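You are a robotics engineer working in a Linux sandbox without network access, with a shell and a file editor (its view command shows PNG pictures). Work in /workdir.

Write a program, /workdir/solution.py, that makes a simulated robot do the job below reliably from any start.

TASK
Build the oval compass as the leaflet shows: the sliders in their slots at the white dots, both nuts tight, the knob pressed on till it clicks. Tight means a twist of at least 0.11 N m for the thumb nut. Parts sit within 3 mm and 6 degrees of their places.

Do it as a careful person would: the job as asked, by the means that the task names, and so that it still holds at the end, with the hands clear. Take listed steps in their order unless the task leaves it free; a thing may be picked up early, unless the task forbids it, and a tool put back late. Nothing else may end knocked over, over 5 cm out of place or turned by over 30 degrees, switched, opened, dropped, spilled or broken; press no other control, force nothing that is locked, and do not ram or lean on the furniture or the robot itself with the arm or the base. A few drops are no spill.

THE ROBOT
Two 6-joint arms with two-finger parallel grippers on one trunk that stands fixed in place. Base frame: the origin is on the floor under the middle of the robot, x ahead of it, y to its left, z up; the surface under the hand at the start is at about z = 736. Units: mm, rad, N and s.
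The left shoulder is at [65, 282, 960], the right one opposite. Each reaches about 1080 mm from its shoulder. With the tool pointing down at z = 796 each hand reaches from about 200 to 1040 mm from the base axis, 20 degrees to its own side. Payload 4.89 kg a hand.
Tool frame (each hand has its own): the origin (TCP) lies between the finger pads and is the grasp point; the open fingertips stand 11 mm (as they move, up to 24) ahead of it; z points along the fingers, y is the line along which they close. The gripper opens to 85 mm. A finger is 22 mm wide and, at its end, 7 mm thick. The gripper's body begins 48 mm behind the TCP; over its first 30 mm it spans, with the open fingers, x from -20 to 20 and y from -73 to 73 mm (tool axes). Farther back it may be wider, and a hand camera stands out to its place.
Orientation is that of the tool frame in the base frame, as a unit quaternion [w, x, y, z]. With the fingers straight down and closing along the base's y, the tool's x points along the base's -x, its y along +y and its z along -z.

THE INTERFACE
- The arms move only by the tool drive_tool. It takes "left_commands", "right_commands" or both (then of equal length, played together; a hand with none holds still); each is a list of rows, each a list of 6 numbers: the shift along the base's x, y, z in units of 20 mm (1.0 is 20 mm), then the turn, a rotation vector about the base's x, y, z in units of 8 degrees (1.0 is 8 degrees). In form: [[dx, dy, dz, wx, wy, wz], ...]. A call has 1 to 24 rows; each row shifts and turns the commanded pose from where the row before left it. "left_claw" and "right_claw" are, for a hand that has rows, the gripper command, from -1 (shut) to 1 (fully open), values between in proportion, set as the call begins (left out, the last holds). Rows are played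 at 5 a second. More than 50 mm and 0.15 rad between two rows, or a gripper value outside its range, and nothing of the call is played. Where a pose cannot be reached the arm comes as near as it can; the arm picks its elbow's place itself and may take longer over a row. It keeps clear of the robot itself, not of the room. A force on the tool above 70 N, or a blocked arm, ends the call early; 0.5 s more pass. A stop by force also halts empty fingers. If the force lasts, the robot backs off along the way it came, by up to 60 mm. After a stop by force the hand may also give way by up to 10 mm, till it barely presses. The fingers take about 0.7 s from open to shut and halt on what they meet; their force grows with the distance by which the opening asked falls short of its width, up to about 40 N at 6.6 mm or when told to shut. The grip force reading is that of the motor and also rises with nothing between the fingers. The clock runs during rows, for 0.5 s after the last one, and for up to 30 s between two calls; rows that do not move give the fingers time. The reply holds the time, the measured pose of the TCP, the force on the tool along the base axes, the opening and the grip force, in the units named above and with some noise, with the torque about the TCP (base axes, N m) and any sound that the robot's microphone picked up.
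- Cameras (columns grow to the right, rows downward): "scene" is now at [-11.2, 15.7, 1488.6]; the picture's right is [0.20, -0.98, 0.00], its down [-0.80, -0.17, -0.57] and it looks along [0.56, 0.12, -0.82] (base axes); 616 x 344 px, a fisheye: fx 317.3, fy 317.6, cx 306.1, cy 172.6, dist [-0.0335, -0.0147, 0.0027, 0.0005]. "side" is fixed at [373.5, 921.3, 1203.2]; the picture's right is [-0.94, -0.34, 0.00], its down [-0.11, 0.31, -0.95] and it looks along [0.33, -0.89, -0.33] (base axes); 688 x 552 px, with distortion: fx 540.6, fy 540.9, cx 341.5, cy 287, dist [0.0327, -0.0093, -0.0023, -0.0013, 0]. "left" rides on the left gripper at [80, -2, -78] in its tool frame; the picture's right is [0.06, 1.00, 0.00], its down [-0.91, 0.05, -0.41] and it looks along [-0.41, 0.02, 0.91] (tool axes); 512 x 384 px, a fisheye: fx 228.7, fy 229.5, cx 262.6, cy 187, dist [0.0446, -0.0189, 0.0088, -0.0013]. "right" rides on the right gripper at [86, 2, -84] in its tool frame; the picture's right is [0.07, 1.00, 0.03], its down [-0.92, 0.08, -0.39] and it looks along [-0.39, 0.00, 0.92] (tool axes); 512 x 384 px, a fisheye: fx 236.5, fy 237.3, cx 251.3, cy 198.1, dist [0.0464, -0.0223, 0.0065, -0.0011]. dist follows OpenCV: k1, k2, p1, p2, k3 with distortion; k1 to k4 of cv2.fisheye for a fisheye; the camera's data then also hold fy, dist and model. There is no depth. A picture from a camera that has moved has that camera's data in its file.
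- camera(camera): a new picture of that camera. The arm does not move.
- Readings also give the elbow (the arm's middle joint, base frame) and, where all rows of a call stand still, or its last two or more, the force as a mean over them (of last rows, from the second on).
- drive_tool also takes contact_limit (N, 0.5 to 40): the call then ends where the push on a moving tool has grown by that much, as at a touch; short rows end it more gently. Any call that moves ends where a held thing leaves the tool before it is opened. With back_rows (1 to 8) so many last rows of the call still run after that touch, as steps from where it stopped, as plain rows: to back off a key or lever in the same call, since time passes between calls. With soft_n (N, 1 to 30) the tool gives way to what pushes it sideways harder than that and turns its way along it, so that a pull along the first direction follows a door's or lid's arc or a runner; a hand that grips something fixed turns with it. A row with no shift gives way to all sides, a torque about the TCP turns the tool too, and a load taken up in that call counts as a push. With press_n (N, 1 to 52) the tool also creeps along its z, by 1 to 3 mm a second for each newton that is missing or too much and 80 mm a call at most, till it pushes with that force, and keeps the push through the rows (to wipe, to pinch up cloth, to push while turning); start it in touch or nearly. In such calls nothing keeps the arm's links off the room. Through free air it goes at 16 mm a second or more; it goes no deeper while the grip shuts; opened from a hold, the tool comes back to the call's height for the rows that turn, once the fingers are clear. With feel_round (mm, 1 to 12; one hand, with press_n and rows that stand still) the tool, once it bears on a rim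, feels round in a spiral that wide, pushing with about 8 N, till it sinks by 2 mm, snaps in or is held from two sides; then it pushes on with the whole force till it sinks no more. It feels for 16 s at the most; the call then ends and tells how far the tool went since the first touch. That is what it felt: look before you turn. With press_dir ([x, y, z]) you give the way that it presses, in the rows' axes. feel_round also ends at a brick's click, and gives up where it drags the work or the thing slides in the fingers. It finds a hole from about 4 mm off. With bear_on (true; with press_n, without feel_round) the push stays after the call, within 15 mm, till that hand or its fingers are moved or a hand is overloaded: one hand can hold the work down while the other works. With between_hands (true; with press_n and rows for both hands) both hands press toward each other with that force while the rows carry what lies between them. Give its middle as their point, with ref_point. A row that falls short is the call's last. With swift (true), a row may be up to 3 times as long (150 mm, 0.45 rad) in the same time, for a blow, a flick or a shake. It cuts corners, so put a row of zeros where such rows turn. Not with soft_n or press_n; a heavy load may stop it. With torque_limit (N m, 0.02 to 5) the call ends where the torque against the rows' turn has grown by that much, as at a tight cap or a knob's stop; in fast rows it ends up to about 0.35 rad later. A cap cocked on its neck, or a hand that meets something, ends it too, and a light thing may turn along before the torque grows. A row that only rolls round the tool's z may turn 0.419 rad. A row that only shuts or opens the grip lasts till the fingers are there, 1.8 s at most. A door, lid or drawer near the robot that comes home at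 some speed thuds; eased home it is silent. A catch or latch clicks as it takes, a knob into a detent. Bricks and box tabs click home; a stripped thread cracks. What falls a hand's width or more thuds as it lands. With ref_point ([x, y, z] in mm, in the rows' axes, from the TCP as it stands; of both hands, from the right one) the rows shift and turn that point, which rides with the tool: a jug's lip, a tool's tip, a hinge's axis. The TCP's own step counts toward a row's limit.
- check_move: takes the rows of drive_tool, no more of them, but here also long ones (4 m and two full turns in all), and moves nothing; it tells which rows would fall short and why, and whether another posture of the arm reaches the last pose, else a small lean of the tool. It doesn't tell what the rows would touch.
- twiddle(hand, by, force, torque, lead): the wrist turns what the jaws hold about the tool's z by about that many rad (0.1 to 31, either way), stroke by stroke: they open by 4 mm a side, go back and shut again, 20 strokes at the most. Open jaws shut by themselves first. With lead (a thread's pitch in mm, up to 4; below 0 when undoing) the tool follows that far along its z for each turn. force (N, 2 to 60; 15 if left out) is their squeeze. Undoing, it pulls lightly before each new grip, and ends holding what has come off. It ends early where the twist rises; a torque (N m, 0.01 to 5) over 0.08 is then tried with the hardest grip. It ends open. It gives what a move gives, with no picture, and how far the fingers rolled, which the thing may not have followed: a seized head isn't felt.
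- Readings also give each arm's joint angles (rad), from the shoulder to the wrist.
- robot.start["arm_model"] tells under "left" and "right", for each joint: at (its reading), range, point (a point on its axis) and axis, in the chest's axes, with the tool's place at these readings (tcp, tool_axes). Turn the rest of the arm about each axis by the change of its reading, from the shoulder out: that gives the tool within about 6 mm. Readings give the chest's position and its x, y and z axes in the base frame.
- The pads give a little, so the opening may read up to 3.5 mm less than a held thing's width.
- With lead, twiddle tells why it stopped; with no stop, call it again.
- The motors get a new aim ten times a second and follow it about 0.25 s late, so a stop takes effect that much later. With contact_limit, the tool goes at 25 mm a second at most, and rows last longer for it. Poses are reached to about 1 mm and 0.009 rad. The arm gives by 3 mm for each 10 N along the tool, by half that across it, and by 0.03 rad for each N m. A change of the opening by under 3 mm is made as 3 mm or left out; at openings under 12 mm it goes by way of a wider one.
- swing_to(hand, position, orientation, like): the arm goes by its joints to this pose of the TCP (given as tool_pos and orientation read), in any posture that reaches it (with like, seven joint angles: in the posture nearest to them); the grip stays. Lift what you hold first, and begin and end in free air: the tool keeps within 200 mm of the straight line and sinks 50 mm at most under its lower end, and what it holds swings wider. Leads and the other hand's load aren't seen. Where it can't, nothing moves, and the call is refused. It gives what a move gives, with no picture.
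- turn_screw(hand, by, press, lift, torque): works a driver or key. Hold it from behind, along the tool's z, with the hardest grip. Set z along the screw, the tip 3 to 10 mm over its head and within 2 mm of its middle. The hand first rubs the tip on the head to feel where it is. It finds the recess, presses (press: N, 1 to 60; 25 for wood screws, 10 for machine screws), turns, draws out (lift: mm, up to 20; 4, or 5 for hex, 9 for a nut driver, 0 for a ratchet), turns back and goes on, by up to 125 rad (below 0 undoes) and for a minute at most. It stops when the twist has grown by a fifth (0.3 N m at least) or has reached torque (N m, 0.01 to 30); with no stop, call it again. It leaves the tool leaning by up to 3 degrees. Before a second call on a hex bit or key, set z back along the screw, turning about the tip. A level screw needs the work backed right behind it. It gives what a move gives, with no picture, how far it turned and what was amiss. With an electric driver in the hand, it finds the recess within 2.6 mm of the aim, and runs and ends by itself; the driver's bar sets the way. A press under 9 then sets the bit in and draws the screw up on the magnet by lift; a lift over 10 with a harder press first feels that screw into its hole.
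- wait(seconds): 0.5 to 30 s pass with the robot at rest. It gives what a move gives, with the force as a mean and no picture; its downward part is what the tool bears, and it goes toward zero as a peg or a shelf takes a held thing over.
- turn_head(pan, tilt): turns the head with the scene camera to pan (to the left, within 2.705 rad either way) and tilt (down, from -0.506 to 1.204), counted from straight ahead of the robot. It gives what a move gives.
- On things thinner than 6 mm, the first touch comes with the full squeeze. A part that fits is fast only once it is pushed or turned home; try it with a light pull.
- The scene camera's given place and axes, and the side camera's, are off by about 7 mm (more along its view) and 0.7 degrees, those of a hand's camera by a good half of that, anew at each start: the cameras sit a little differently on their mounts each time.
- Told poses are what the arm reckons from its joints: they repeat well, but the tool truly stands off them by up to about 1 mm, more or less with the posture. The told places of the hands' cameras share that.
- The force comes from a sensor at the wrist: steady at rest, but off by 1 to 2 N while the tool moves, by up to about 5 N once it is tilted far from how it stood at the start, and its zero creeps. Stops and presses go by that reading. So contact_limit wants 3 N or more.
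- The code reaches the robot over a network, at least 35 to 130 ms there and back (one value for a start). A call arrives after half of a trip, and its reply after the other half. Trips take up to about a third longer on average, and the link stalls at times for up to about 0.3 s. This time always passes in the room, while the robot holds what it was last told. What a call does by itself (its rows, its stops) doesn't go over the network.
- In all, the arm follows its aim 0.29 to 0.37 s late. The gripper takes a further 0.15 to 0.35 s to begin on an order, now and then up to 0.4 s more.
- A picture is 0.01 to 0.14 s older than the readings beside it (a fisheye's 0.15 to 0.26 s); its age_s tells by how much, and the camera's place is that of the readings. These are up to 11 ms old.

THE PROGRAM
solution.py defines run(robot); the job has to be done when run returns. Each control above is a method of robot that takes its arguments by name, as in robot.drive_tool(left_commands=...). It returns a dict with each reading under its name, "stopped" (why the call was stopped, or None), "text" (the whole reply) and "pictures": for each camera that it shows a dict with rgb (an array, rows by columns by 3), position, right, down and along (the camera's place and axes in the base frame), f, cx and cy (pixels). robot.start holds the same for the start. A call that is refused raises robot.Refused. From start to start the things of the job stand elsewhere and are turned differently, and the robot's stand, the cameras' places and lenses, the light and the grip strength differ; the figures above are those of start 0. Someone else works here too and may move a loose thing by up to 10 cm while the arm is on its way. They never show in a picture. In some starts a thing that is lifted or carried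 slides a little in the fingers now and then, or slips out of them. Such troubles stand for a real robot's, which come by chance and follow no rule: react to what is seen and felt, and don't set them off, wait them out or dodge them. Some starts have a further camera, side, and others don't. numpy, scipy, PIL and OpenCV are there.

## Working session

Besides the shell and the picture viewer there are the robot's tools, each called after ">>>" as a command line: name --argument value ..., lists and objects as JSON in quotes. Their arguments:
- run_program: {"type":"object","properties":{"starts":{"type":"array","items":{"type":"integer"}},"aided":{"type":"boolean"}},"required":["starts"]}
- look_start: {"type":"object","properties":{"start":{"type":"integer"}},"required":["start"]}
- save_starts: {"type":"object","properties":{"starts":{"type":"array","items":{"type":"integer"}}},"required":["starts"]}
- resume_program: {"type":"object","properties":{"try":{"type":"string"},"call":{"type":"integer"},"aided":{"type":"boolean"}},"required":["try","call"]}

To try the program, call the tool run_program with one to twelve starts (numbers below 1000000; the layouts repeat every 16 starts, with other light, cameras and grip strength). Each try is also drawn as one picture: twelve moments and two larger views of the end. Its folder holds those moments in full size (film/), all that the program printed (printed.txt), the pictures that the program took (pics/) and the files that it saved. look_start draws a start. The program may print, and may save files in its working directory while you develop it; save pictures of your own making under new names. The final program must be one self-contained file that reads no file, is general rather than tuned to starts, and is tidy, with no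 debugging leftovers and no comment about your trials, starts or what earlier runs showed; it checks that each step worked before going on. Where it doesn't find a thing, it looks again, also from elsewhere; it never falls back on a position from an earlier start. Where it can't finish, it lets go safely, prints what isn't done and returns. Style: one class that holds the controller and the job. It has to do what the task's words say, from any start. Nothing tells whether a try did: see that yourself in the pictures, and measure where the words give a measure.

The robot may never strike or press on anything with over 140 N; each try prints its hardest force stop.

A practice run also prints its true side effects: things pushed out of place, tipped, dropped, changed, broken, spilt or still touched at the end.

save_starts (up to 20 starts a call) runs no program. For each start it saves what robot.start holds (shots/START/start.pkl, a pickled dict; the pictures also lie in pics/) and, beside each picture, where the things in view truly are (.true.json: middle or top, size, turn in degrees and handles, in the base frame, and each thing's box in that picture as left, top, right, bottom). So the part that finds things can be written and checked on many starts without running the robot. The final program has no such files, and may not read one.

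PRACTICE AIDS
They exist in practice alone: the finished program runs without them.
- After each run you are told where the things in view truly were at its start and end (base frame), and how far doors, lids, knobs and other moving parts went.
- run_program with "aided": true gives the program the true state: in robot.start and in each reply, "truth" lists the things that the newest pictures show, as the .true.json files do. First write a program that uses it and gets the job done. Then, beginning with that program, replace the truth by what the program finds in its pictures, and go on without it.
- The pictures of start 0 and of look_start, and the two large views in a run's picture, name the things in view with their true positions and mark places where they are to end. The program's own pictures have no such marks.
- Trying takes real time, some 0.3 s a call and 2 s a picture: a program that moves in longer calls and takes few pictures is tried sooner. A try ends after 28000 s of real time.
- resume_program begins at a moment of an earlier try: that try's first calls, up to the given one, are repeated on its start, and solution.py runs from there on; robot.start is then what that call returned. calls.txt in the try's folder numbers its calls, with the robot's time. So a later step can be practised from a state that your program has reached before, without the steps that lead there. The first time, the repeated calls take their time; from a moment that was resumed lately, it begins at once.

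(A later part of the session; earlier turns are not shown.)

```bash
cd /workdir && wc -l src/*.py && cat mk.sh && cat src/a_geometry.py
```

```text
  250 src/a_geometry.py
  215 src/b_vision.py
  192 src/c_search.py
  809 src/d_job.py
   67 src/z_debug.py
 1533 total
#!/bin/bash
cd /workdir
if [ "$1" = final ]; then cat src/[a-y]_*.py > solution.py; else cat src/[a-z]_*.py > solution.py; fi
python -c "import ast;ast.parse(open('/workdir/solution.py').read())" && python -c "import runpy;runpy.run_path('/workdir/solution.py')" && wc -l solution.py
"""Builds the oval compass: disc, two sliders, drawing arm, two nuts, knob and pencil.

Lengths are in mm and poses are 4 x 4 matrices. The parts' shapes are given for a kit of
scale 1; the scale of the kit at hand is measured on the disc's white dots.
"""
import itertools
from types import SimpleNamespace

import cv2
import numpy as np
from numpy.linalg import inv
from scipy import ndimage
from scipy.optimize import least_squares
from scipy.spatial import cKDTree
from scipy.spatial.transform import Rotation

HANDS = ("left", "right")
SIDE = {"left": 1.0, "right": -1.0}
X, Y, Z = np.eye(3)
DOWN = np.diag([-1.0, 1.0, -1.0, 1.0])


# ---------------------------------------------------------------- geometry

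def shift(*offset):
    pose = np.eye(4)
    pose[:3, 3] = np.hstack(offset)
    return pose


def spin(rotation_vector):
    pose = np.eye(4)
    pose[:3, :3] = cv2.Rodrigues(np.asarray(rotation_vector, float))[0]
    return pose


def turn(axis, degrees):
    return spin(axis * np.radians(degrees))


def raised(pose, height):
    return shift(0, 0, height) @ pose


def resized(pose, scale):
    return shift(pose[:3, 3] * (scale - 1)) @ pose


def carry(pose, points):
    return np.asarray(points, float) @ pose[:3, :3].T + pose[:3, 3]


def length(vectors):
    return np.linalg.norm(vectors, axis=-1)


def unit(vectors):
    return vectors / (length(vectors)[..., None] + 1e-12)


def wrap(degrees, period=360.0):
    return (degrees + period / 2) % period - period / 2


def heading(vector):
    return np.degrees(np.arctan2(vector[1], vector[0]))


def angle_between(u, v):
    return np.degrees(np.arccos(np.clip(np.sum(unit(u) * unit(v), axis=-1), -1, 1)))


def level(pose):
    """The pose with its place and heading kept and its lean taken out."""
    return shift(pose[:3, 3]) @ turn(Z, heading(pose[:3, 0]))


def circle(radius, z, x=0.0, count=32):
    angles = np.arange(count) * 2 * np.pi / count
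    return np.c_[x + radius * np.cos(angles), radius * np.sin(angles), np.full(count, z)]


def turned(*profile, x=0.0):
    """A convex body of revolution, from (radius, height) pairs."""
    return np.vstack([circle(radius, z, x) for radius, z in profile])


def block(quarter, low, high):
    """A convex prism, from the corners of one quarter of its outline."""
    return np.array([(sx * x, sy * y, z) for x, y in quarter
                     for sx in (-1, 1) for sy in (-1, 1) for z in (low, high)], float)


# ---------------------------------------------------------------- the kit

DISC_RADIUS, PLATFORM_RADIUS, SLOT_FLOOR, DISC_TOP, SLOT_ENTRY = 78.0, 55.5, 8.0, 16.0, 71.5
DOTS = np.array([(-14, -40, DISC_TOP), (14, -40, DISC_TOP),
                 (30, -14, DISC_TOP), (30, 14, DISC_TOP)])
NECK_TOP, STUD_TOP, ARM_TOP, PIN_TOP = 8.5, 28.5, 6.0, 17.0
NUT_TOP, KNOB_TOP, COLLAR_FOOT, PENCIL_IN_HOLDER = 14.0, 24.0, 21.0, 14.5
STUD_HOLES, PIN, PENCIL_HOLE = (-72.5, -22.5), 17.5, 72.5
THREAD_LENGTH, THREAD_PITCH = 6.0, 1.0

# Places on the disc. A slider's x points out of its slot.
SLIDER_SEATS = (shift(0, -40, SLOT_FLOOR) @ turn(Z, -90), shift(30, 0, SLOT_FLOOR))


def swung(degrees):
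    """The arm's pose on the disc when it is swung by this much from where the leaflet has it."""
    bearing = heading((30, 40)) - degrees
    return (shift(0, -50 * np.sin(np.radians(bearing)), SLOT_FLOOR + NECK_TOP) @ turn(Z, bearing)
            @ shift(-STUD_HOLES[0], 0, 0))


ARM_SEAT = swung(0)

# Each part is a union of convex bodies; its origin is the middle of its underside.
BODIES = {
    "disc": [np.vstack([circle(DISC_RADIUS, z, count=96) for z in (2, SLOT_FLOOR)]),
             turned((PLATFORM_RADIUS, SLOT_FLOOR), (PLATFORM_RADIUS, DISC_TOP))],
    "slider": [block([(14, 6), (10, 8)], 0, 4.2), block([(14, 2.6), (10, 4.6)], 4.2, NECK_TOP),
               turned((3, NECK_TOP), (3, 27), (1.9, STUD_TOP))],
    "arm": [block([(84.5, 11)], 0, ARM_TOP), turned((3, ARM_TOP), (3, 15.5), (1.8, PIN_TOP), x=PIN)],
    "nut": [turned((7, 0), (7, 4.5)), turned((12.3, 4.5), (12.3, NUT_TOP))],
    "knob": [turned((9, 0), (9, 21), (5.5, KNOB_TOP))],
    "pencil": [turned((3.5, 33), (3.5, 76)), turned((7.6, COLLAR_FOOT), (7.6, 33)),
               turned((0.3, 0), (3.5, 12), (3.5, COLLAR_FOOT))],
}
# How many of its bodies make a part's coloured outline, and that outline's area at least and most.
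OUTLINED = {"disc": 1, "slider": 3, "arm": 2, "nut": 2, "knob": 1, "pencil": 2}
AREA = {"slider": (140, 800), "arm": (1200, 6000), "nut": (170, 900), "knob": (140, 750),
        "pencil": (110, 900)}
COLOUR = {"slider": "light", "arm": "warm", "nut": "dark", "knob": "warm", "pencil": "pencil"}
# Rims of the holes that show dark.
HOLES = {
    "arm": [circle(3.4, ARM_TOP, x) for x in STUD_HOLES] + [circle(3.9, ARM_TOP, PENCIL_HOLE)],
    "nut": [circle(3.2, NUT_TOP)],
}
# The ways in which a part can rest, the upright one first.
RESTS = {
    "slider": [np.eye(4), shift(0, 0, 8.7) @ turn(X, 102), shift(0, 0, 14) @ turn(Y, 90)],
    "arm": [np.eye(4)],
    "nut": [np.eye(4), shift(0, 0, 12.4) @ turn(Y, 90), shift(0, 0, NUT_TOP) @ turn(Y, 180)],
    "knob": [np.eye(4), shift(0, 0, 9) @ turn(Y, 90), shift(0, 0, KNOB_TOP) @ turn(Y, 180)],
    "pencil": [shift(0, 0, PENCIL_IN_HOLDER), shift(0, 0, 10) @ turn(Y, 94)],
}
# The turn about its own z after which a part counts as the same.
SYMMETRY = {"disc": 360, "slider": 180, "arm": 360, "nut": 15, "knob": 15, "pencil": 15}


def hold(point, angles, width, depth, floor=-np.inf, cost=0.0, play=12.0):
    """Ways to hold a part: the jaws open by `play` more than its `width` and close on `point`,
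    with their tips up to `depth` beyond it and no lower on the part than `floor`."""
    return [SimpleNamespace(point=np.array(point, float), angle=angle, width=width, depth=depth,
                            floor=floor, cost=cost, play=play) for angle in angles]


HOLDS = {
    "disc": sum((hold(carry(turn(Z, angle), (0, 31.5, DISC_TOP)), (angle, angle + 180), 50.5, 5.5,
                      floor=9.5, play=5.5) for angle in (0, 90, 180, 270)), []),
    "slider": (hold((0, 0, 19), (0, 180), 6, 7.5, floor=5.5)
               + hold((0, 0, 19), (90, 270), 6, 7.5, floor=9, cost=12)),
    "arm": sum((hold((x, 0, ARM_TOP), (0, 180), 22, 5, floor=1, cost=abs(x + 10) / 8)
                for x in range(-70, 71, 15)), []),
    "nut": hold((0, 0, 9), (0, 180), 24.6, 4),
    "knob": hold((0, 0, 14), (0, 180), 18, 6),
    "pencil": hold((0, 0, 45), (0, 180), 7, 9, floor=34),
}


# ---------------------------------------------------------------- the robot's build

TABLE_GUESS = 738.0
LEFT_SHOULDER = np.array([60.0, 420.0, 960.0 - TABLE_GUESS])
HAND_LENGTH, WRIST_OFFSET, WRIST_LINK, ARM_REACH, ROLL_REACH = 242.0, 134.0, 100.0, 797.0, 2.85


def tip_length(gap):
    """How far the fingertips stand ahead of the TCP at this opening."""
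    return float(np.interp(gap, (0, 12, 25, 40, 60, 85), (24.2, 24.5, 24.0, 22.6, 18.9, 11.2)))


def gripper_bodies(gap):
    """Fingers, linkages and palm as convex bodies in the tool frame."""
    inner, tip = gap / 2, tip_length(gap)
    finger = [(11, inner, tip), (11, inner + 7.5, tip), (11, inner + 14, tip - 8),
              (11, inner, tip - 38), (12, inner + 18, tip - 38)]
    linkage = [(14, inner, tip - 38), (14, inner + 22, tip - 38), (14, inner + 42, tip - 50),
               (20, inner, tip - 50), (20, min(inner + 55, 75), -55), (20, 0, -55)]
    bodies = [np.array([(sx * x, sy * y, z) for x, y, z in body for sx in (-1, 0, 1)], float)
              for body in (finger, linkage) for sy in (-1, 1)]
    return bodies + [np.vstack([block([(20, 45)], -78, -48), block([(30, 60)], -80, -70)])]


def hand_points(gap):
    """Points that span the gripper, its camera and the wrist, in the tool frame."""
    camera = [(x, y, z) for x in (65, 87, 108) for y in (-22, 0, 22) for z in (-68, -108)]
    wrist = [circle(radius, z, count=10) for radius, z in ((42, -85), (45, -150), (60, -242))]
    return np.vstack(gripper_bodies(gap) + wrist + [camera])


def wrist_axes(hand, places, aheads):
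    """For tools at these places that point these ways: the tool's x and y at zero roll, the end
    of the forearm as seen from the shoulder, and the normal of the plane that the arm bends in."""
    wrist = places - HAND_LENGTH * aheads - LEFT_SHOULDER * (1, SIDE[hand], 1)
    offset = np.arcsin(WRIST_OFFSET / np.maximum(length(wrist[..., :2]), WRIST_OFFSET))
    bearing = np.arctan2(wrist[..., 1], wrist[..., 0]) + SIDE[hand] * offset
    normal = np.stack([-np.sin(bearing), np.cos(bearing), 0 * bearing], -1)
    x = unit(np.cross(normal, aheads))
    return x, np.cross(aheads, x), wrist + WRIST_LINK * x + SIDE[hand] * WRIST_OFFSET * normal, normal


def roll_of(hand, poses):
    x, y, _, _ = wrist_axes(hand, poses[..., :3, 3], poses[..., :3, 2])
    return np.arctan2(np.sum(poses[..., :3, 0] * y, -1), np.sum(poses[..., :3, 0] * x, -1))


def in_reach(hand, poses, headroom=40.0):
    """Whether the arm takes these tool poses with ease and with its wrist well over the table."""
    aheads = poses[..., :3, 2]
    _, _, forearm, normal = wrist_axes(hand, poses[..., :3, 3], aheads)
    return ((length(forearm + headroom * Z) < ARM_REACH) & (length(forearm[..., :2]) > 280)
            & (forearm[..., 2] + LEFT_SHOULDER[2] > 140) & (np.abs(roll_of(hand, poses)) < ROLL_REACH)
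            & (np.abs(np.sum(aheads * normal, -1)) < 0.8) & (aheads[..., 2] < -0.3))


def way(hand, start, end, count):
    """Poses on a straight way between two, on which the wrist's roll stays within its range."""
    shares = np.linspace(0, 1, count + 1)[:, None]
    places, aheads = (start[:3, i] + shares * (end[:3, i] - start[:3, i]) for i in (3, 2))
    rolls = roll_of(hand, start) * (1 - shares) + roll_of(hand, end) * shares
    x, y, _, _ = wrist_axes(hand, places, unit(aheads))
    x = x * np.cos(rolls) + y * np.sin(rolls)
    poses = np.tile(np.eye(4), (count + 1, 1, 1))
    poses[:, :3] = np.stack([x, np.cross(unit(aheads), x), unit(aheads), places], -1)
    return poses


def rows_between(hand, start, end, step):
    """The rows of drive_tool that lead from one pose to another, `step` mm at most in each."""
    count = max(1, int(np.ceil(length(end[:3, 3] - start[:3, 3]) / step)))
    while True:
        poses = way(hand, start, end, count)
        turns = Rotation.from_matrix(poses[1:, :3, :3] @ poses[:-1, :3, :3].transpose(0, 2, 1))
        if turns.magnitude().max() < 0.145:
            shifts = np.diff(poses[:, :3, 3], axis=0)
            return np.c_[shifts / 20, turns.as_rotvec(degrees=True) / 8].tolist()
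        count += 1
```

```bash
cd /workdir && cat src/b_vision.py src/c_search.py
```

```text
# ---------------------------------------------------------------- pictures

def read_picture(picture):
    """A view: the picture's colours, its lens and the camera's pose as it is told."""
    u, _, vt = np.linalg.svd(np.array([picture[k] for k in ("right", "down", "along")], float).T)
    told = shift(picture["position"])
    told[:3, :3] = u @ vt
    rgb = np.asarray(picture["rgb"], np.float32)
    logs = np.log(cv2.GaussianBlur(rgb, (0, 0), 0.7) + 10)
    tint = np.dstack([logs[..., 0] - logs[..., 1], logs[..., 2] - logs[..., 1], logs.mean(2)])
    return SimpleNamespace(
        rgb=rgb, tint=tint, told=told, pose=told, dist=np.asarray(picture["dist"], float)[:4],
        focal=np.array([picture["f"], picture.get("fy", picture["f"])]),
        centre=np.array([picture["cx"], picture["cy"]]))


def lens_stretch(view, angle):
    return np.polyval(np.r_[view.dist[::-1], 1], angle ** 2)


def project(view, points):
    local = (np.asarray(points, float) - view.pose[:3, 3]) @ view.pose[:3, :3]
    radius = length(local[..., :2]) + 1e-9
    angle = np.arctan2(radius, local[..., 2])
    spread = angle * lens_stretch(view, np.minimum(angle, 1.5)) / radius
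    return view.centre + view.focal * local[..., :2] * spread[..., None]


def sight(view, pixels):
    """The directions, in the base frame, in which these pixels look."""
    flat = (np.asarray(pixels, float) - view.centre) / view.focal
    angle = bent = length(flat)
    for _ in range(5):
        angle = bent / lens_stretch(view, angle)
    local = np.concatenate([unit(flat) * np.sin(angle)[..., None], np.cos(angle)[..., None]], -1)
    return local @ view.pose[:3, :3].T


def at_height(view, pixels, z):
    rays, eye = sight(view, pixels), view.pose[:3, 3]
    return eye + rays * ((z - eye[2]) / np.minimum(rays[..., 2], -0.05))[..., None]


def sample(image, pixels):
    """The image's values at these pixels; zero outside it."""
    pixels = np.asarray(pixels, np.float32)
    count = pixels.size // 2
    rows = np.resize(pixels, (count // 512 + 1, 512, 2))
    values = cv2.remap(np.asarray(image, np.float32), rows, None, cv2.INTER_LINEAR)
    return values.reshape((-1,) + image.shape[2:])[:count].reshape(pixels.shape[:-1] + image.shape[2:])


def grow(mask, pixels):
    """The mask widened by so many pixels, or narrowed where the number is negative."""
    kernel = cv2.getStructuringElement(cv2.MORPH_ELLIPSE, (2 * abs(pixels) + 1,) * 2)
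    return (cv2.dilate if pixels > 0 else cv2.erode)(mask.astype(np.uint8), kernel) > 0


def patches(mask, least):
    """The pixels (column, row) of each connected patch of at least this size."""
    count, labels, stats, _ = cv2.connectedComponentsWithStats(mask.astype(np.uint8))
    return [np.argwhere(labels[y:y + h, x:x + w] == i)[:, ::-1] + (x, y)
            for i, (x, y, w, h, area) in enumerate(stats) if i > 0 and area >= least]


def flatten(view, points, towards):
    """A projection about the line of sight to `towards` in which straight lines stay straight."""
    ahead = unit(towards - view.pose[:3, 3])
    across = unit(np.cross(view.pose[:3, 1], ahead))
    local = (points - view.pose[:3, 3]) @ np.array([across, np.cross(ahead, across), ahead]).T
    return local[:, :2] / np.maximum(local[:, 2:], 1.0)


def rim(view, body):
    """The corners of a convex body that lie on its outline, in order."""
    flat = flatten(view, body, body.mean(0)).astype(np.float32)
    return body[cv2.convexHull(flat * 1000, returnPoints=False)[:, 0]]


def along_loop(corners, spacing):
    """Evenly spaced points of a closed polygon, and its direction at each."""
    closed = np.vstack([corners, corners[:1]])
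    steps = np.diff(closed, axis=0)
    way = np.r_[0, np.cumsum(length(steps))]
    marks = np.linspace(0, way[-1], max(int(way[-1] / spacing), 8), endpoint=False) + 1e-3
    side = np.searchsorted(way, marks) - 1
    return closed[side] + unit(steps[side]) * (marks - way[side])[:, None], unit(steps[side])


def draw(view, bodies):
    """The mask of the pixels that these convex bodies cover."""
    mask = np.zeros(view.rgb.shape[:2], np.uint8)
    for body in bodies:
        loop = project(view, along_loop(rim(view, body), 1.5)[0])
        loop += 0.4 * unit(loop.mean(0) - loop)
        cv2.fillPoly(mask, [np.round(loop * 8).astype(np.int32)], 1, shift=3)
    return mask > 0


def sort_colours(view, table_tint):
    """Sorts the view's pixels by how their colour differs from the table's."""
    red, blue = (view.tint[..., i] - table_tint[i] for i in (0, 1))
    calm_red, calm_blue = (cv2.GaussianBlur(c, (0, 0), 0.9) for c in (red, blue))
    like_table = (np.abs(calm_red + 0.03) < 0.13) & (np.abs(calm_blue) < 0.12) & view.clear
    light = view.tint[..., 2]
    usual = np.median(light[like_table]) if like_table.any() else table_tint[2]
    weight, total = (cv2.blur(cv2.blur(like_table * c, (41, 41)), (41, 41))
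                     for c in (np.ones_like(light), light))
    shine = light - (total + 0.02 * usual) / (weight + 0.02)
    grey = (red > -0.1) & (red < 0.45) & (blue > -0.08) & (blue < 0.4) & (red - blue < 0.33)
    green = (red < -0.12) & (blue < 0.45 * red) & (red + blue < -0.35)
    dark = grey & ((shine < -0.6) | (shine < 0.08) & (calm_red + calm_blue > 0.17))
    warmth = np.where(grey, 0, red - np.minimum(blue, 0) * 0.3)
    view.table = like_table & (shine < 0.28) & (shine > -0.6)
    view.teal = (red < -0.25) & ~green & view.clear
    view.masks = {"light": [grey & ((shine > 0.28) | (shine > 0.08) & ~like_table)],
                  "dark": [dark], "pencil": [green | dark],
                  "warm": [warmth > least for least in (0.3, 0.6, 0.9)]}


def outline(view, bodies, holes, spacing):
    """Points on the outline of a union of convex bodies and on the rims of its holes, with their
    pixels, the outward normals in the picture and which of them belong to a hole."""
    middle = np.vstack(bodies).mean(0)
    rims = [rim(view, body) for body in bodies]
    found = []
    for i, corners in enumerate(rims + holes):
        is_hole = i >= len(rims)
        points, ways = along_loop(corners, 0.8 if is_hole else spacing)
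        pixels = project(view, points)
        normals = unit(project(view, points + 0.1 * ways) - pixels)[:, ::-1] * (1, -1)
        normals *= np.sign(np.sum(normals * (pixels - pixels.mean(0)))) * (-1 if is_hole else 1)
        shows = np.ones(len(points), bool)
        flat = flatten(view, points, middle)
        for other in ([] if is_hole else rims[:i] + rims[i + 1:]):
            fence = flatten(view, other, middle)
            out = unit(np.roll(fence, -1, 0) - fence)[:, ::-1] * (1, -1)
            out *= np.sign(np.sum(out * (fence - fence.mean(0))))
            shows &= (flat @ out.T - np.sum(fence * out, 1)).max(1) > 0.001
        found.append([a[shows] for a in (points, pixels, normals, np.full(len(points), is_hole))])
    return [np.concatenate(column) for column in zip(*found)]


def find_edges(view, pixels, normals, is_hole, inside, clear, reach):
    """How far along each normal the part's true edge lies, and whether one was found there.
    The part's colours are learnt from the pixels `inside`, the background's from around them."""
    weights = np.array([1.0, 1.0, 0.45], np.float32)
    steps = np.arange(-reach - 2.5, reach + 2.75, 0.5)
    lines = pixels[:, None] + normals[:, None] * steps[:, None]
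    tints = sample(view.tint, lines)
    distances = []
    for region in (grow(inside, -1), grow(inside, reach + 7) & ~grow(inside, 2)):
        colours = view.tint[region & clear] * weights
        if len(colours) < 12:
            return np.zeros(len(pixels)), np.zeros(len(pixels), bool)
        colours = colours[np.linspace(0, len(colours) - 1, 300).astype(int)]
        distances.append(cKDTree(colours).query(tints * weights, [10])[0][..., 0] ** 3 + 1e-9)
    likeness = distances[1] / (distances[0] + distances[1])
    likeness[is_hole] = 1.5 * tints[is_hole, :, 2]
    sums = np.cumsum(likeness, 1)
    fall = (sums[:, 4:-6] - sums[:, :-10] - sums[:, 9:-1] + sums[:, 5:-5]) / 4
    best = np.argmax(fall - 0.15 * np.abs(steps[5:-5]) / reach, 1)
    offsets = steps[5:-5][best]
    found = fall[np.arange(len(best)), best] > 0.35
    fine = np.linspace(-2, 2, 9)
    for _ in range(2):
        lines = pixels[:, None] + normals[:, None] * (offsets[:, None] + fine)[..., None]
        colours = sample(view.rgb, lines)
        colours = colours + 2 * (colours @ (0.3, 0.59, 0.11))[..., None]
        change = colours[:, 0] - colours[:, -1]
        share = np.einsum("nkc,nc->nk", colours - colours[:, -1:], change)
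        share /= np.sum(change ** 2, 1)[:, None] + 1
        offsets = offsets + np.clip(0.5 * (share.sum(1) - 0.5) - 2, -0.8, 0.8)
    return offsets, found & (sample(clear, lines).min(1) > 0.9)


def fit_pose(views, bodies, pose, slack, holes=(), hidden=(), reaches=(7, 4, 2, 2), pivot=None):
    """Moves a pose till the bodies' outline lies on the edges in the views.

    `slack` tells how far it may plausibly be off, along (mm) and about (degrees) the axes of
    `pivot`. What the `hidden` bodies cover is left out. Returns the pose and the share of the
    visible outline that has an edge on it."""
    pivot = shift(carry(pose, np.vstack(bodies).mean(0))) if pivot is None else pivot
    slack = np.r_[slack[:3], np.radians(slack[3:])] + 1e-6
    spacing = max(0.8, np.ptp(np.vstack(bodies), axis=0).max() / 70)
    clear = [view.clear & ~grow(draw(view, hidden), 3) for view in views]
    moved, match = np.zeros(6), 0.0
    for reach in reaches:
        placed, rims = [carry(pose, b) for b in bodies], [carry(pose, h) for h in holes]
        slopes, errors, visible = [], [], 0
        for view, open_pixels in zip(views, clear):
            facing = unit(view.pose[:3, 3] - pose[:3, 3]) @ pose[:3, 2] > 0.4 and reach <= 4
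            points, pixels, normals, is_hole = outline(view, placed, rims if facing else [], spacing)
            offsets, found = find_edges(view, pixels, normals, is_hole, draw(view, placed),
                                        open_pixels, reach)
            visible += np.sum(found | (sample(grow(open_pixels, -3), pixels) > 0.5))
            axes = pivot[:3, :3].T
            motions = [a + 0 * points for a in axes] + [np.cross(a, points - pivot[:3, 3]) for a in axes]
            slope = np.sum((project(view, points + 1e-4 * np.array(motions)) - pixels) * normals, 2)
            slopes.append(slope.T[found] / 1e-4)
            errors.append(offsets[found])
        slopes, errors = np.vstack(slopes), np.concatenate(errors)
        if len(errors) < 12:
            return pose, 0.0
        step = np.zeros(6)
        for width in np.geomspace(reach, 0.25 * reach, 6):
            weight = 0.5 / (1 + ((errors - slopes @ step) / width) ** 2) ** 2
            step = np.linalg.solve(slopes.T @ (slopes * weight[:, None]) + np.diag(slack ** -2),
                                   slopes.T @ (errors * weight) - moved / slack ** 2)
        moved += step
        pose = pivot @ shift(step[:3]) @ spin(step[3:]) @ inv(pivot) @ pose
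        match = np.sum(np.abs(errors - slopes @ step) < 1.0) / visible
    return pose, match


# ---------------------------------------------------------------- finding things

def overlap(view, bodies, patch):
    """How well the bodies' outline covers a patch of pixels once their middles coincide (from 0
    to 1), and by how many pixels it has to shift for that."""
    corners = [project(view, body) for body in bodies]
    origin = np.vstack(corners).min(0) - 2
    width, height = np.minimum(np.vstack(corners).max(0) - origin + 3, 600).astype(int)
    canvas = np.zeros((height, width), np.uint8)
    for points in corners:
        points = points - origin + 0.4 * unit(points.mean(0) - points)
        cv2.fillConvexPoly(canvas, cv2.convexHull(np.round(points * 8).astype(np.int32)), 1, shift=3)
    moments = cv2.moments(canvas)
    offset = patch.mean(0) - origin - np.array([moments["m10"], moments["m01"]]) / moments["m00"]
    cells = np.clip(np.round(patch - origin - offset).astype(int), 0, (width - 1, height - 1))
    shared = canvas[cells[:, 1], cells[:, 0]].sum(dtype=float)
    return shared / (moments["m00"] + len(patch) - shared), offset


def sightings(view, kind, scale, hidden=()):
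    """The patches of the view that may be a part of this kind. Each has a score, the place of
    its middle and a guess at its pose for each way in which the part can rest."""
    bodies = [body * scale for body in BODIES[kind][:OUTLINED[kind]]]
    middle = (np.vstack(bodies).min(0) + np.vstack(bodies).max(0)) / 2
    ground = view.table | view.teal | view.masks["warm"][0]
    shown = view.clear & ~grow(draw(view, hidden), 2)
    found = []
    for mask in view.masks[COLOUR[kind]]:
        for patch in patches(ndimage.binary_fill_holes(grow(grow(mask & shown, 1), -1)), 25):
            flat = at_height(view, patch, 8)
            area = len(patch) * (length(flat.mean(0) - view.pose[:3, 3]) / view.focal[0]) ** 2
            if not AREA[kind][0] < area < AREA[kind][1]:
                continue
            bearing = heading(np.linalg.eigh(np.cov(flat[:, :2].T))[1][:, 1])
            guesses = []
            for rest in (resized(rest, scale) for rest in RESTS[kind]):
                height = carry(rest, middle)[2]
                spot = at_height(view, patch.mean(0), height)
                is_round = SYMMETRY[kind] < 90 and abs(rest[2, 2]) > 0.9
                tries = []
                for angle in range(0, 1 if is_round else 360, 15):
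                    pose = shift(spot) @ turn(Z, bearing + angle) @ shift(-carry(rest, middle)) @ rest
                    tries.append(overlap(view, [carry(pose, b) for b in bodies], patch) + (pose,))
                score, offset, pose = max(tries, key=lambda entry: entry[0])
                pose = shift(at_height(view, patch.mean(0) + offset, height) - spot) @ pose
                guesses.append((score, pose))
            around = patch + 5 * unit(patch - patch.mean(0))
            around = around[cKDTree(patch).query(around)[0] > 2]
            score, pose = max(guesses, key=lambda entry: entry[0])
            found.append(SimpleNamespace(
                score=score * min(1.0, 0.3 + sample(ground, around).mean()), pose=pose,
                place=carry(pose, middle), guesses=[p for s, p in guesses if s > score - 0.2]))
    return found


def meeting_point(eyes, places):
    """The point nearest to the lines of sight from these eyes through these places."""
    across = [np.eye(3) - np.outer(ray, ray) for ray in unit(np.subtract(places, eyes))]
    pull = 1e-4 * np.eye(3)
    return np.linalg.solve(sum(across) + pull, sum(a @ e for a, e in zip(across, eyes)) + pull @ places[-1])


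def sight_disc(view):
    """The likeliest teal circle of the disc's size: its middle, its scale and how much of it shows."""
    pixels = project(view, CELLS + SLOT_FLOOR * Z)
    teal, table = sample(view.teal, pixels), sample(view.table, pixels)
    spread = CELL * np.hypot(*np.mgrid[-22:23, -22:23])
    inner, ring = (np.float32(zone / zone.sum()) for zone in (spread < 74, np.abs(spread - 98) < 10))
    votes = cv2.filter2D(teal - 2 * table, -1, inner) + cv2.filter2D(0.3 * table - teal, -1, ring)
    centre = CELLS[np.unravel_index(votes.argmax(), votes.shape)]
    radii, spokes = np.arange(50, 105, 0.5), circle(1, 0, count=120)
    lines = project(view, centre + SLOT_FLOOR * Z + spokes[:, None] * radii[:, None])
    ends = (sample(view.teal, lines)[:, :-10] > 0.5) & (sample(view.table, lines)[:, 10:] > 0.5)
    edge = (centre + spokes * (ends * radii[:-10]).max(1)[:, None])[ends.any(1), :2]
    if len(edge) < 25:
        return SimpleNamespace(score=0.0)
    fit = least_squares(lambda c: length(edge - c[:2]) - c[2], np.r_[centre[:2], DISC_RADIUS],
                        loss="cauchy")
    scale = fit.x[2] / DISC_RADIUS
    return SimpleNamespace(score=votes.max() * np.mean(np.abs(fit.fun) < 3) * (abs(scale - 1) < 0.18),
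                           place=np.r_[fit.x[:2], 0], scale=scale)


def sight_dots(view, centre):
    """The pixels at the middles of the white dots that show whole on a disc at this place."""
    grey = view.rgb @ np.float32([0.3, 0.59, 0.11])
    dots = []
    for patch in patches(~view.teal, 8):
        if len(patch) > 400:
            continue
        flat = at_height(view, patch, DISC_TOP)[:, :2]
        radii = 2 * np.sqrt(np.abs(np.linalg.eigvalsh(np.cov(flat.T))))
        if radii[0] < 2 or radii[1] > 5.8 or not 22 < length(flat.mean(0) - centre[:2]) < 54:
            continue
        spot = np.zeros_like(view.teal)
        spot[patch[:, 1], patch[:, 0]] = True
        near, ring = grow(spot, 1), grow(spot, 3) & ~grow(spot, 1)
        low, high = np.median(grey[ring]), np.percentile(grey[spot], 80)
        if high > 1.1 * low and view.teal[ring].mean() > 0.9:
            weights = np.clip(((grey[near] - low) / (high - low) - 0.2) / 0.6, 0, 1)
            dots.append(weights @ np.argwhere(near)[:, ::-1] / weights.sum())
    return np.reshape(dots, (-1, 2))


def fit_dots(pose, dots, scale):
    """The disc's pose, near this one, at which its dots lie at these places. It stays as it is
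    where fewer than two of them fit."""
    places = np.r_[(dots - pose[:3, 3])[:, :2] @ (1, 1j), 0]
    pattern = np.r_[DOTS[:, :2] @ (scale, 1j * scale), 0]
    misses = np.abs(np.exp(1j * np.radians(np.arange(360)))[:, None, None] * pattern - places[:, None])
    best = misses[np.minimum(misses.min(2), 5).sum(1).argmin()]
    fits = best.min(1) < 2
    if fits.sum() < 3:
        return pose
    places, pattern = places[fits], pattern[best.argmin(1)][fits]
    angle = np.angle(np.sum((places - places.mean()) * (pattern - pattern.mean()).conj()))
    centre = places.mean() - np.exp(1j * angle) * pattern.mean()
    return shift(pose[:3, 3] + (centre.real, centre.imag, 0)) @ spin(angle * Z)


def fit_mount(views):
    """From views of the disc: how the camera truly sits against its told pose, where the dots are
    (in the frame of the told poses) and how many sightings of them agree with that."""
    marks, seen = [], []
    for view in views:
        disc = sight_disc(view)
        for pixel in sight_dots(view, disc.place) if disc.score > 0.3 else ():
            place = at_height(view, pixel, DISC_TOP)
            same = [i for i, mark in enumerate(marks) if length(place - disc.place - mark[0]) < 10]
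            if not same:
                marks.append((place - disc.place, carry(view.told @ inv(view.pose), place)))
            seen.append((inv(view.told), (same + [len(marks) - 1])[0], pixel))
    if len(seen) < 6:
        return np.eye(4), np.zeros((0, 3)), 0.0
    into_camera, which, pixels = (np.array(column) for column in zip(*seen))
    lens = SimpleNamespace(**vars(views[0]))
    first = np.r_[np.zeros(6), np.ravel([mark[1] for mark in marks])]
    slack = np.r_[[5] * 3, [0.008] * 3, [50] * 3 * len(marks)]

    def misses(values):
        lens.pose = shift(values[:3]) @ spin(values[3:6])
        dots = np.c_[values[6:].reshape(-1, 3), np.ones(len(marks))][which]
        local = np.einsum("nij,nj->ni", into_camera, dots)[:, :3]
        return np.r_[(project(lens, local) - pixels).ravel(), 0.15 * (values - first) / slack]

    fit = least_squares(misses, first, x_scale=slack, loss="soft_l1", f_scale=0.5)
    fit = least_squares(misses, fit.x, x_scale=slack, loss="cauchy", f_scale=0.3)
    good = length(misses(fit.x)[:pixels.size].reshape(-1, 2)) < 0.7
    sure = np.bincount(which[good], minlength=len(marks)) >= 4
    return lens.pose, fit.x[6:].reshape(-1, 3)[sure], good.mean()


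# ---------------------------------------------------------------- room to move

CELL, MAP_CORNER = 5.0, np.array([250.0, -600.0])
CELLS = np.dstack([*(np.mgrid[:200, :240] * CELL + MAP_CORNER[:, None, None]), np.zeros((200, 240))])
LEVELS = np.float32([0, 6, 12, 18, 25, 33, 42, 52, 65, 80, 100, 125, 160])


def heights_seen(view, known):
    """How high things other than the `known` bodies can at most stand on each cell of the table:
    where a line of sight ends on the bare table, there is nothing on it."""
    bare = grow(grow(view.table | grow(draw(view, known), 4) & view.clear, 1), -3)
    free = sample(bare, project(view, CELLS + LEVELS[:, None, None, None] * Z)) > 0.5
    free[-1] = True
    return LEVELS[free.argmax(0)]


def with_bodies(heights, bodies):
    heights = heights.copy()
    for body in bodies:
        corners = np.round((body[:, :2] - MAP_CORNER)[:, ::-1] / CELL * 8).astype(np.int32)
        covered = cv2.fillConvexPoly(np.zeros_like(heights), cv2.convexHull(corners), 1, shift=3)
        heights = np.maximum(heights, covered * np.float32(body[:, 2].max()))
    return heights


def depths_in(heights, margin, poses, points):
    """How deep each point, at each pose, lies under the top of what stands within the margin."""
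    kernel = cv2.getStructuringElement(cv2.MORPH_ELLIPSE, (2 * int(margin / CELL) + 1,) * 2)
    places = points @ poses[:, :3, :3].transpose(0, 2, 1) + poses[:, None, :3, 3]
    cells = np.clip(np.round((places[..., :2] - MAP_CORNER) / CELL).astype(int), 0,
                    np.subtract(heights.shape, 1))
    return cv2.dilate(heights, kernel)[cells[..., 0], cells[..., 1]] - places[..., 2]


def crowding(heights, poses, points, margins=(0, 10, 20)):
    """A cost for each pose that grows the nearer its points come to what stands on the table."""
    return sum(weight * length(np.clip(depths_in(heights, margin, poses, points), 0, 15))
               for margin, weight in zip(margins, (1.0, 0.25, 0.08)))
```

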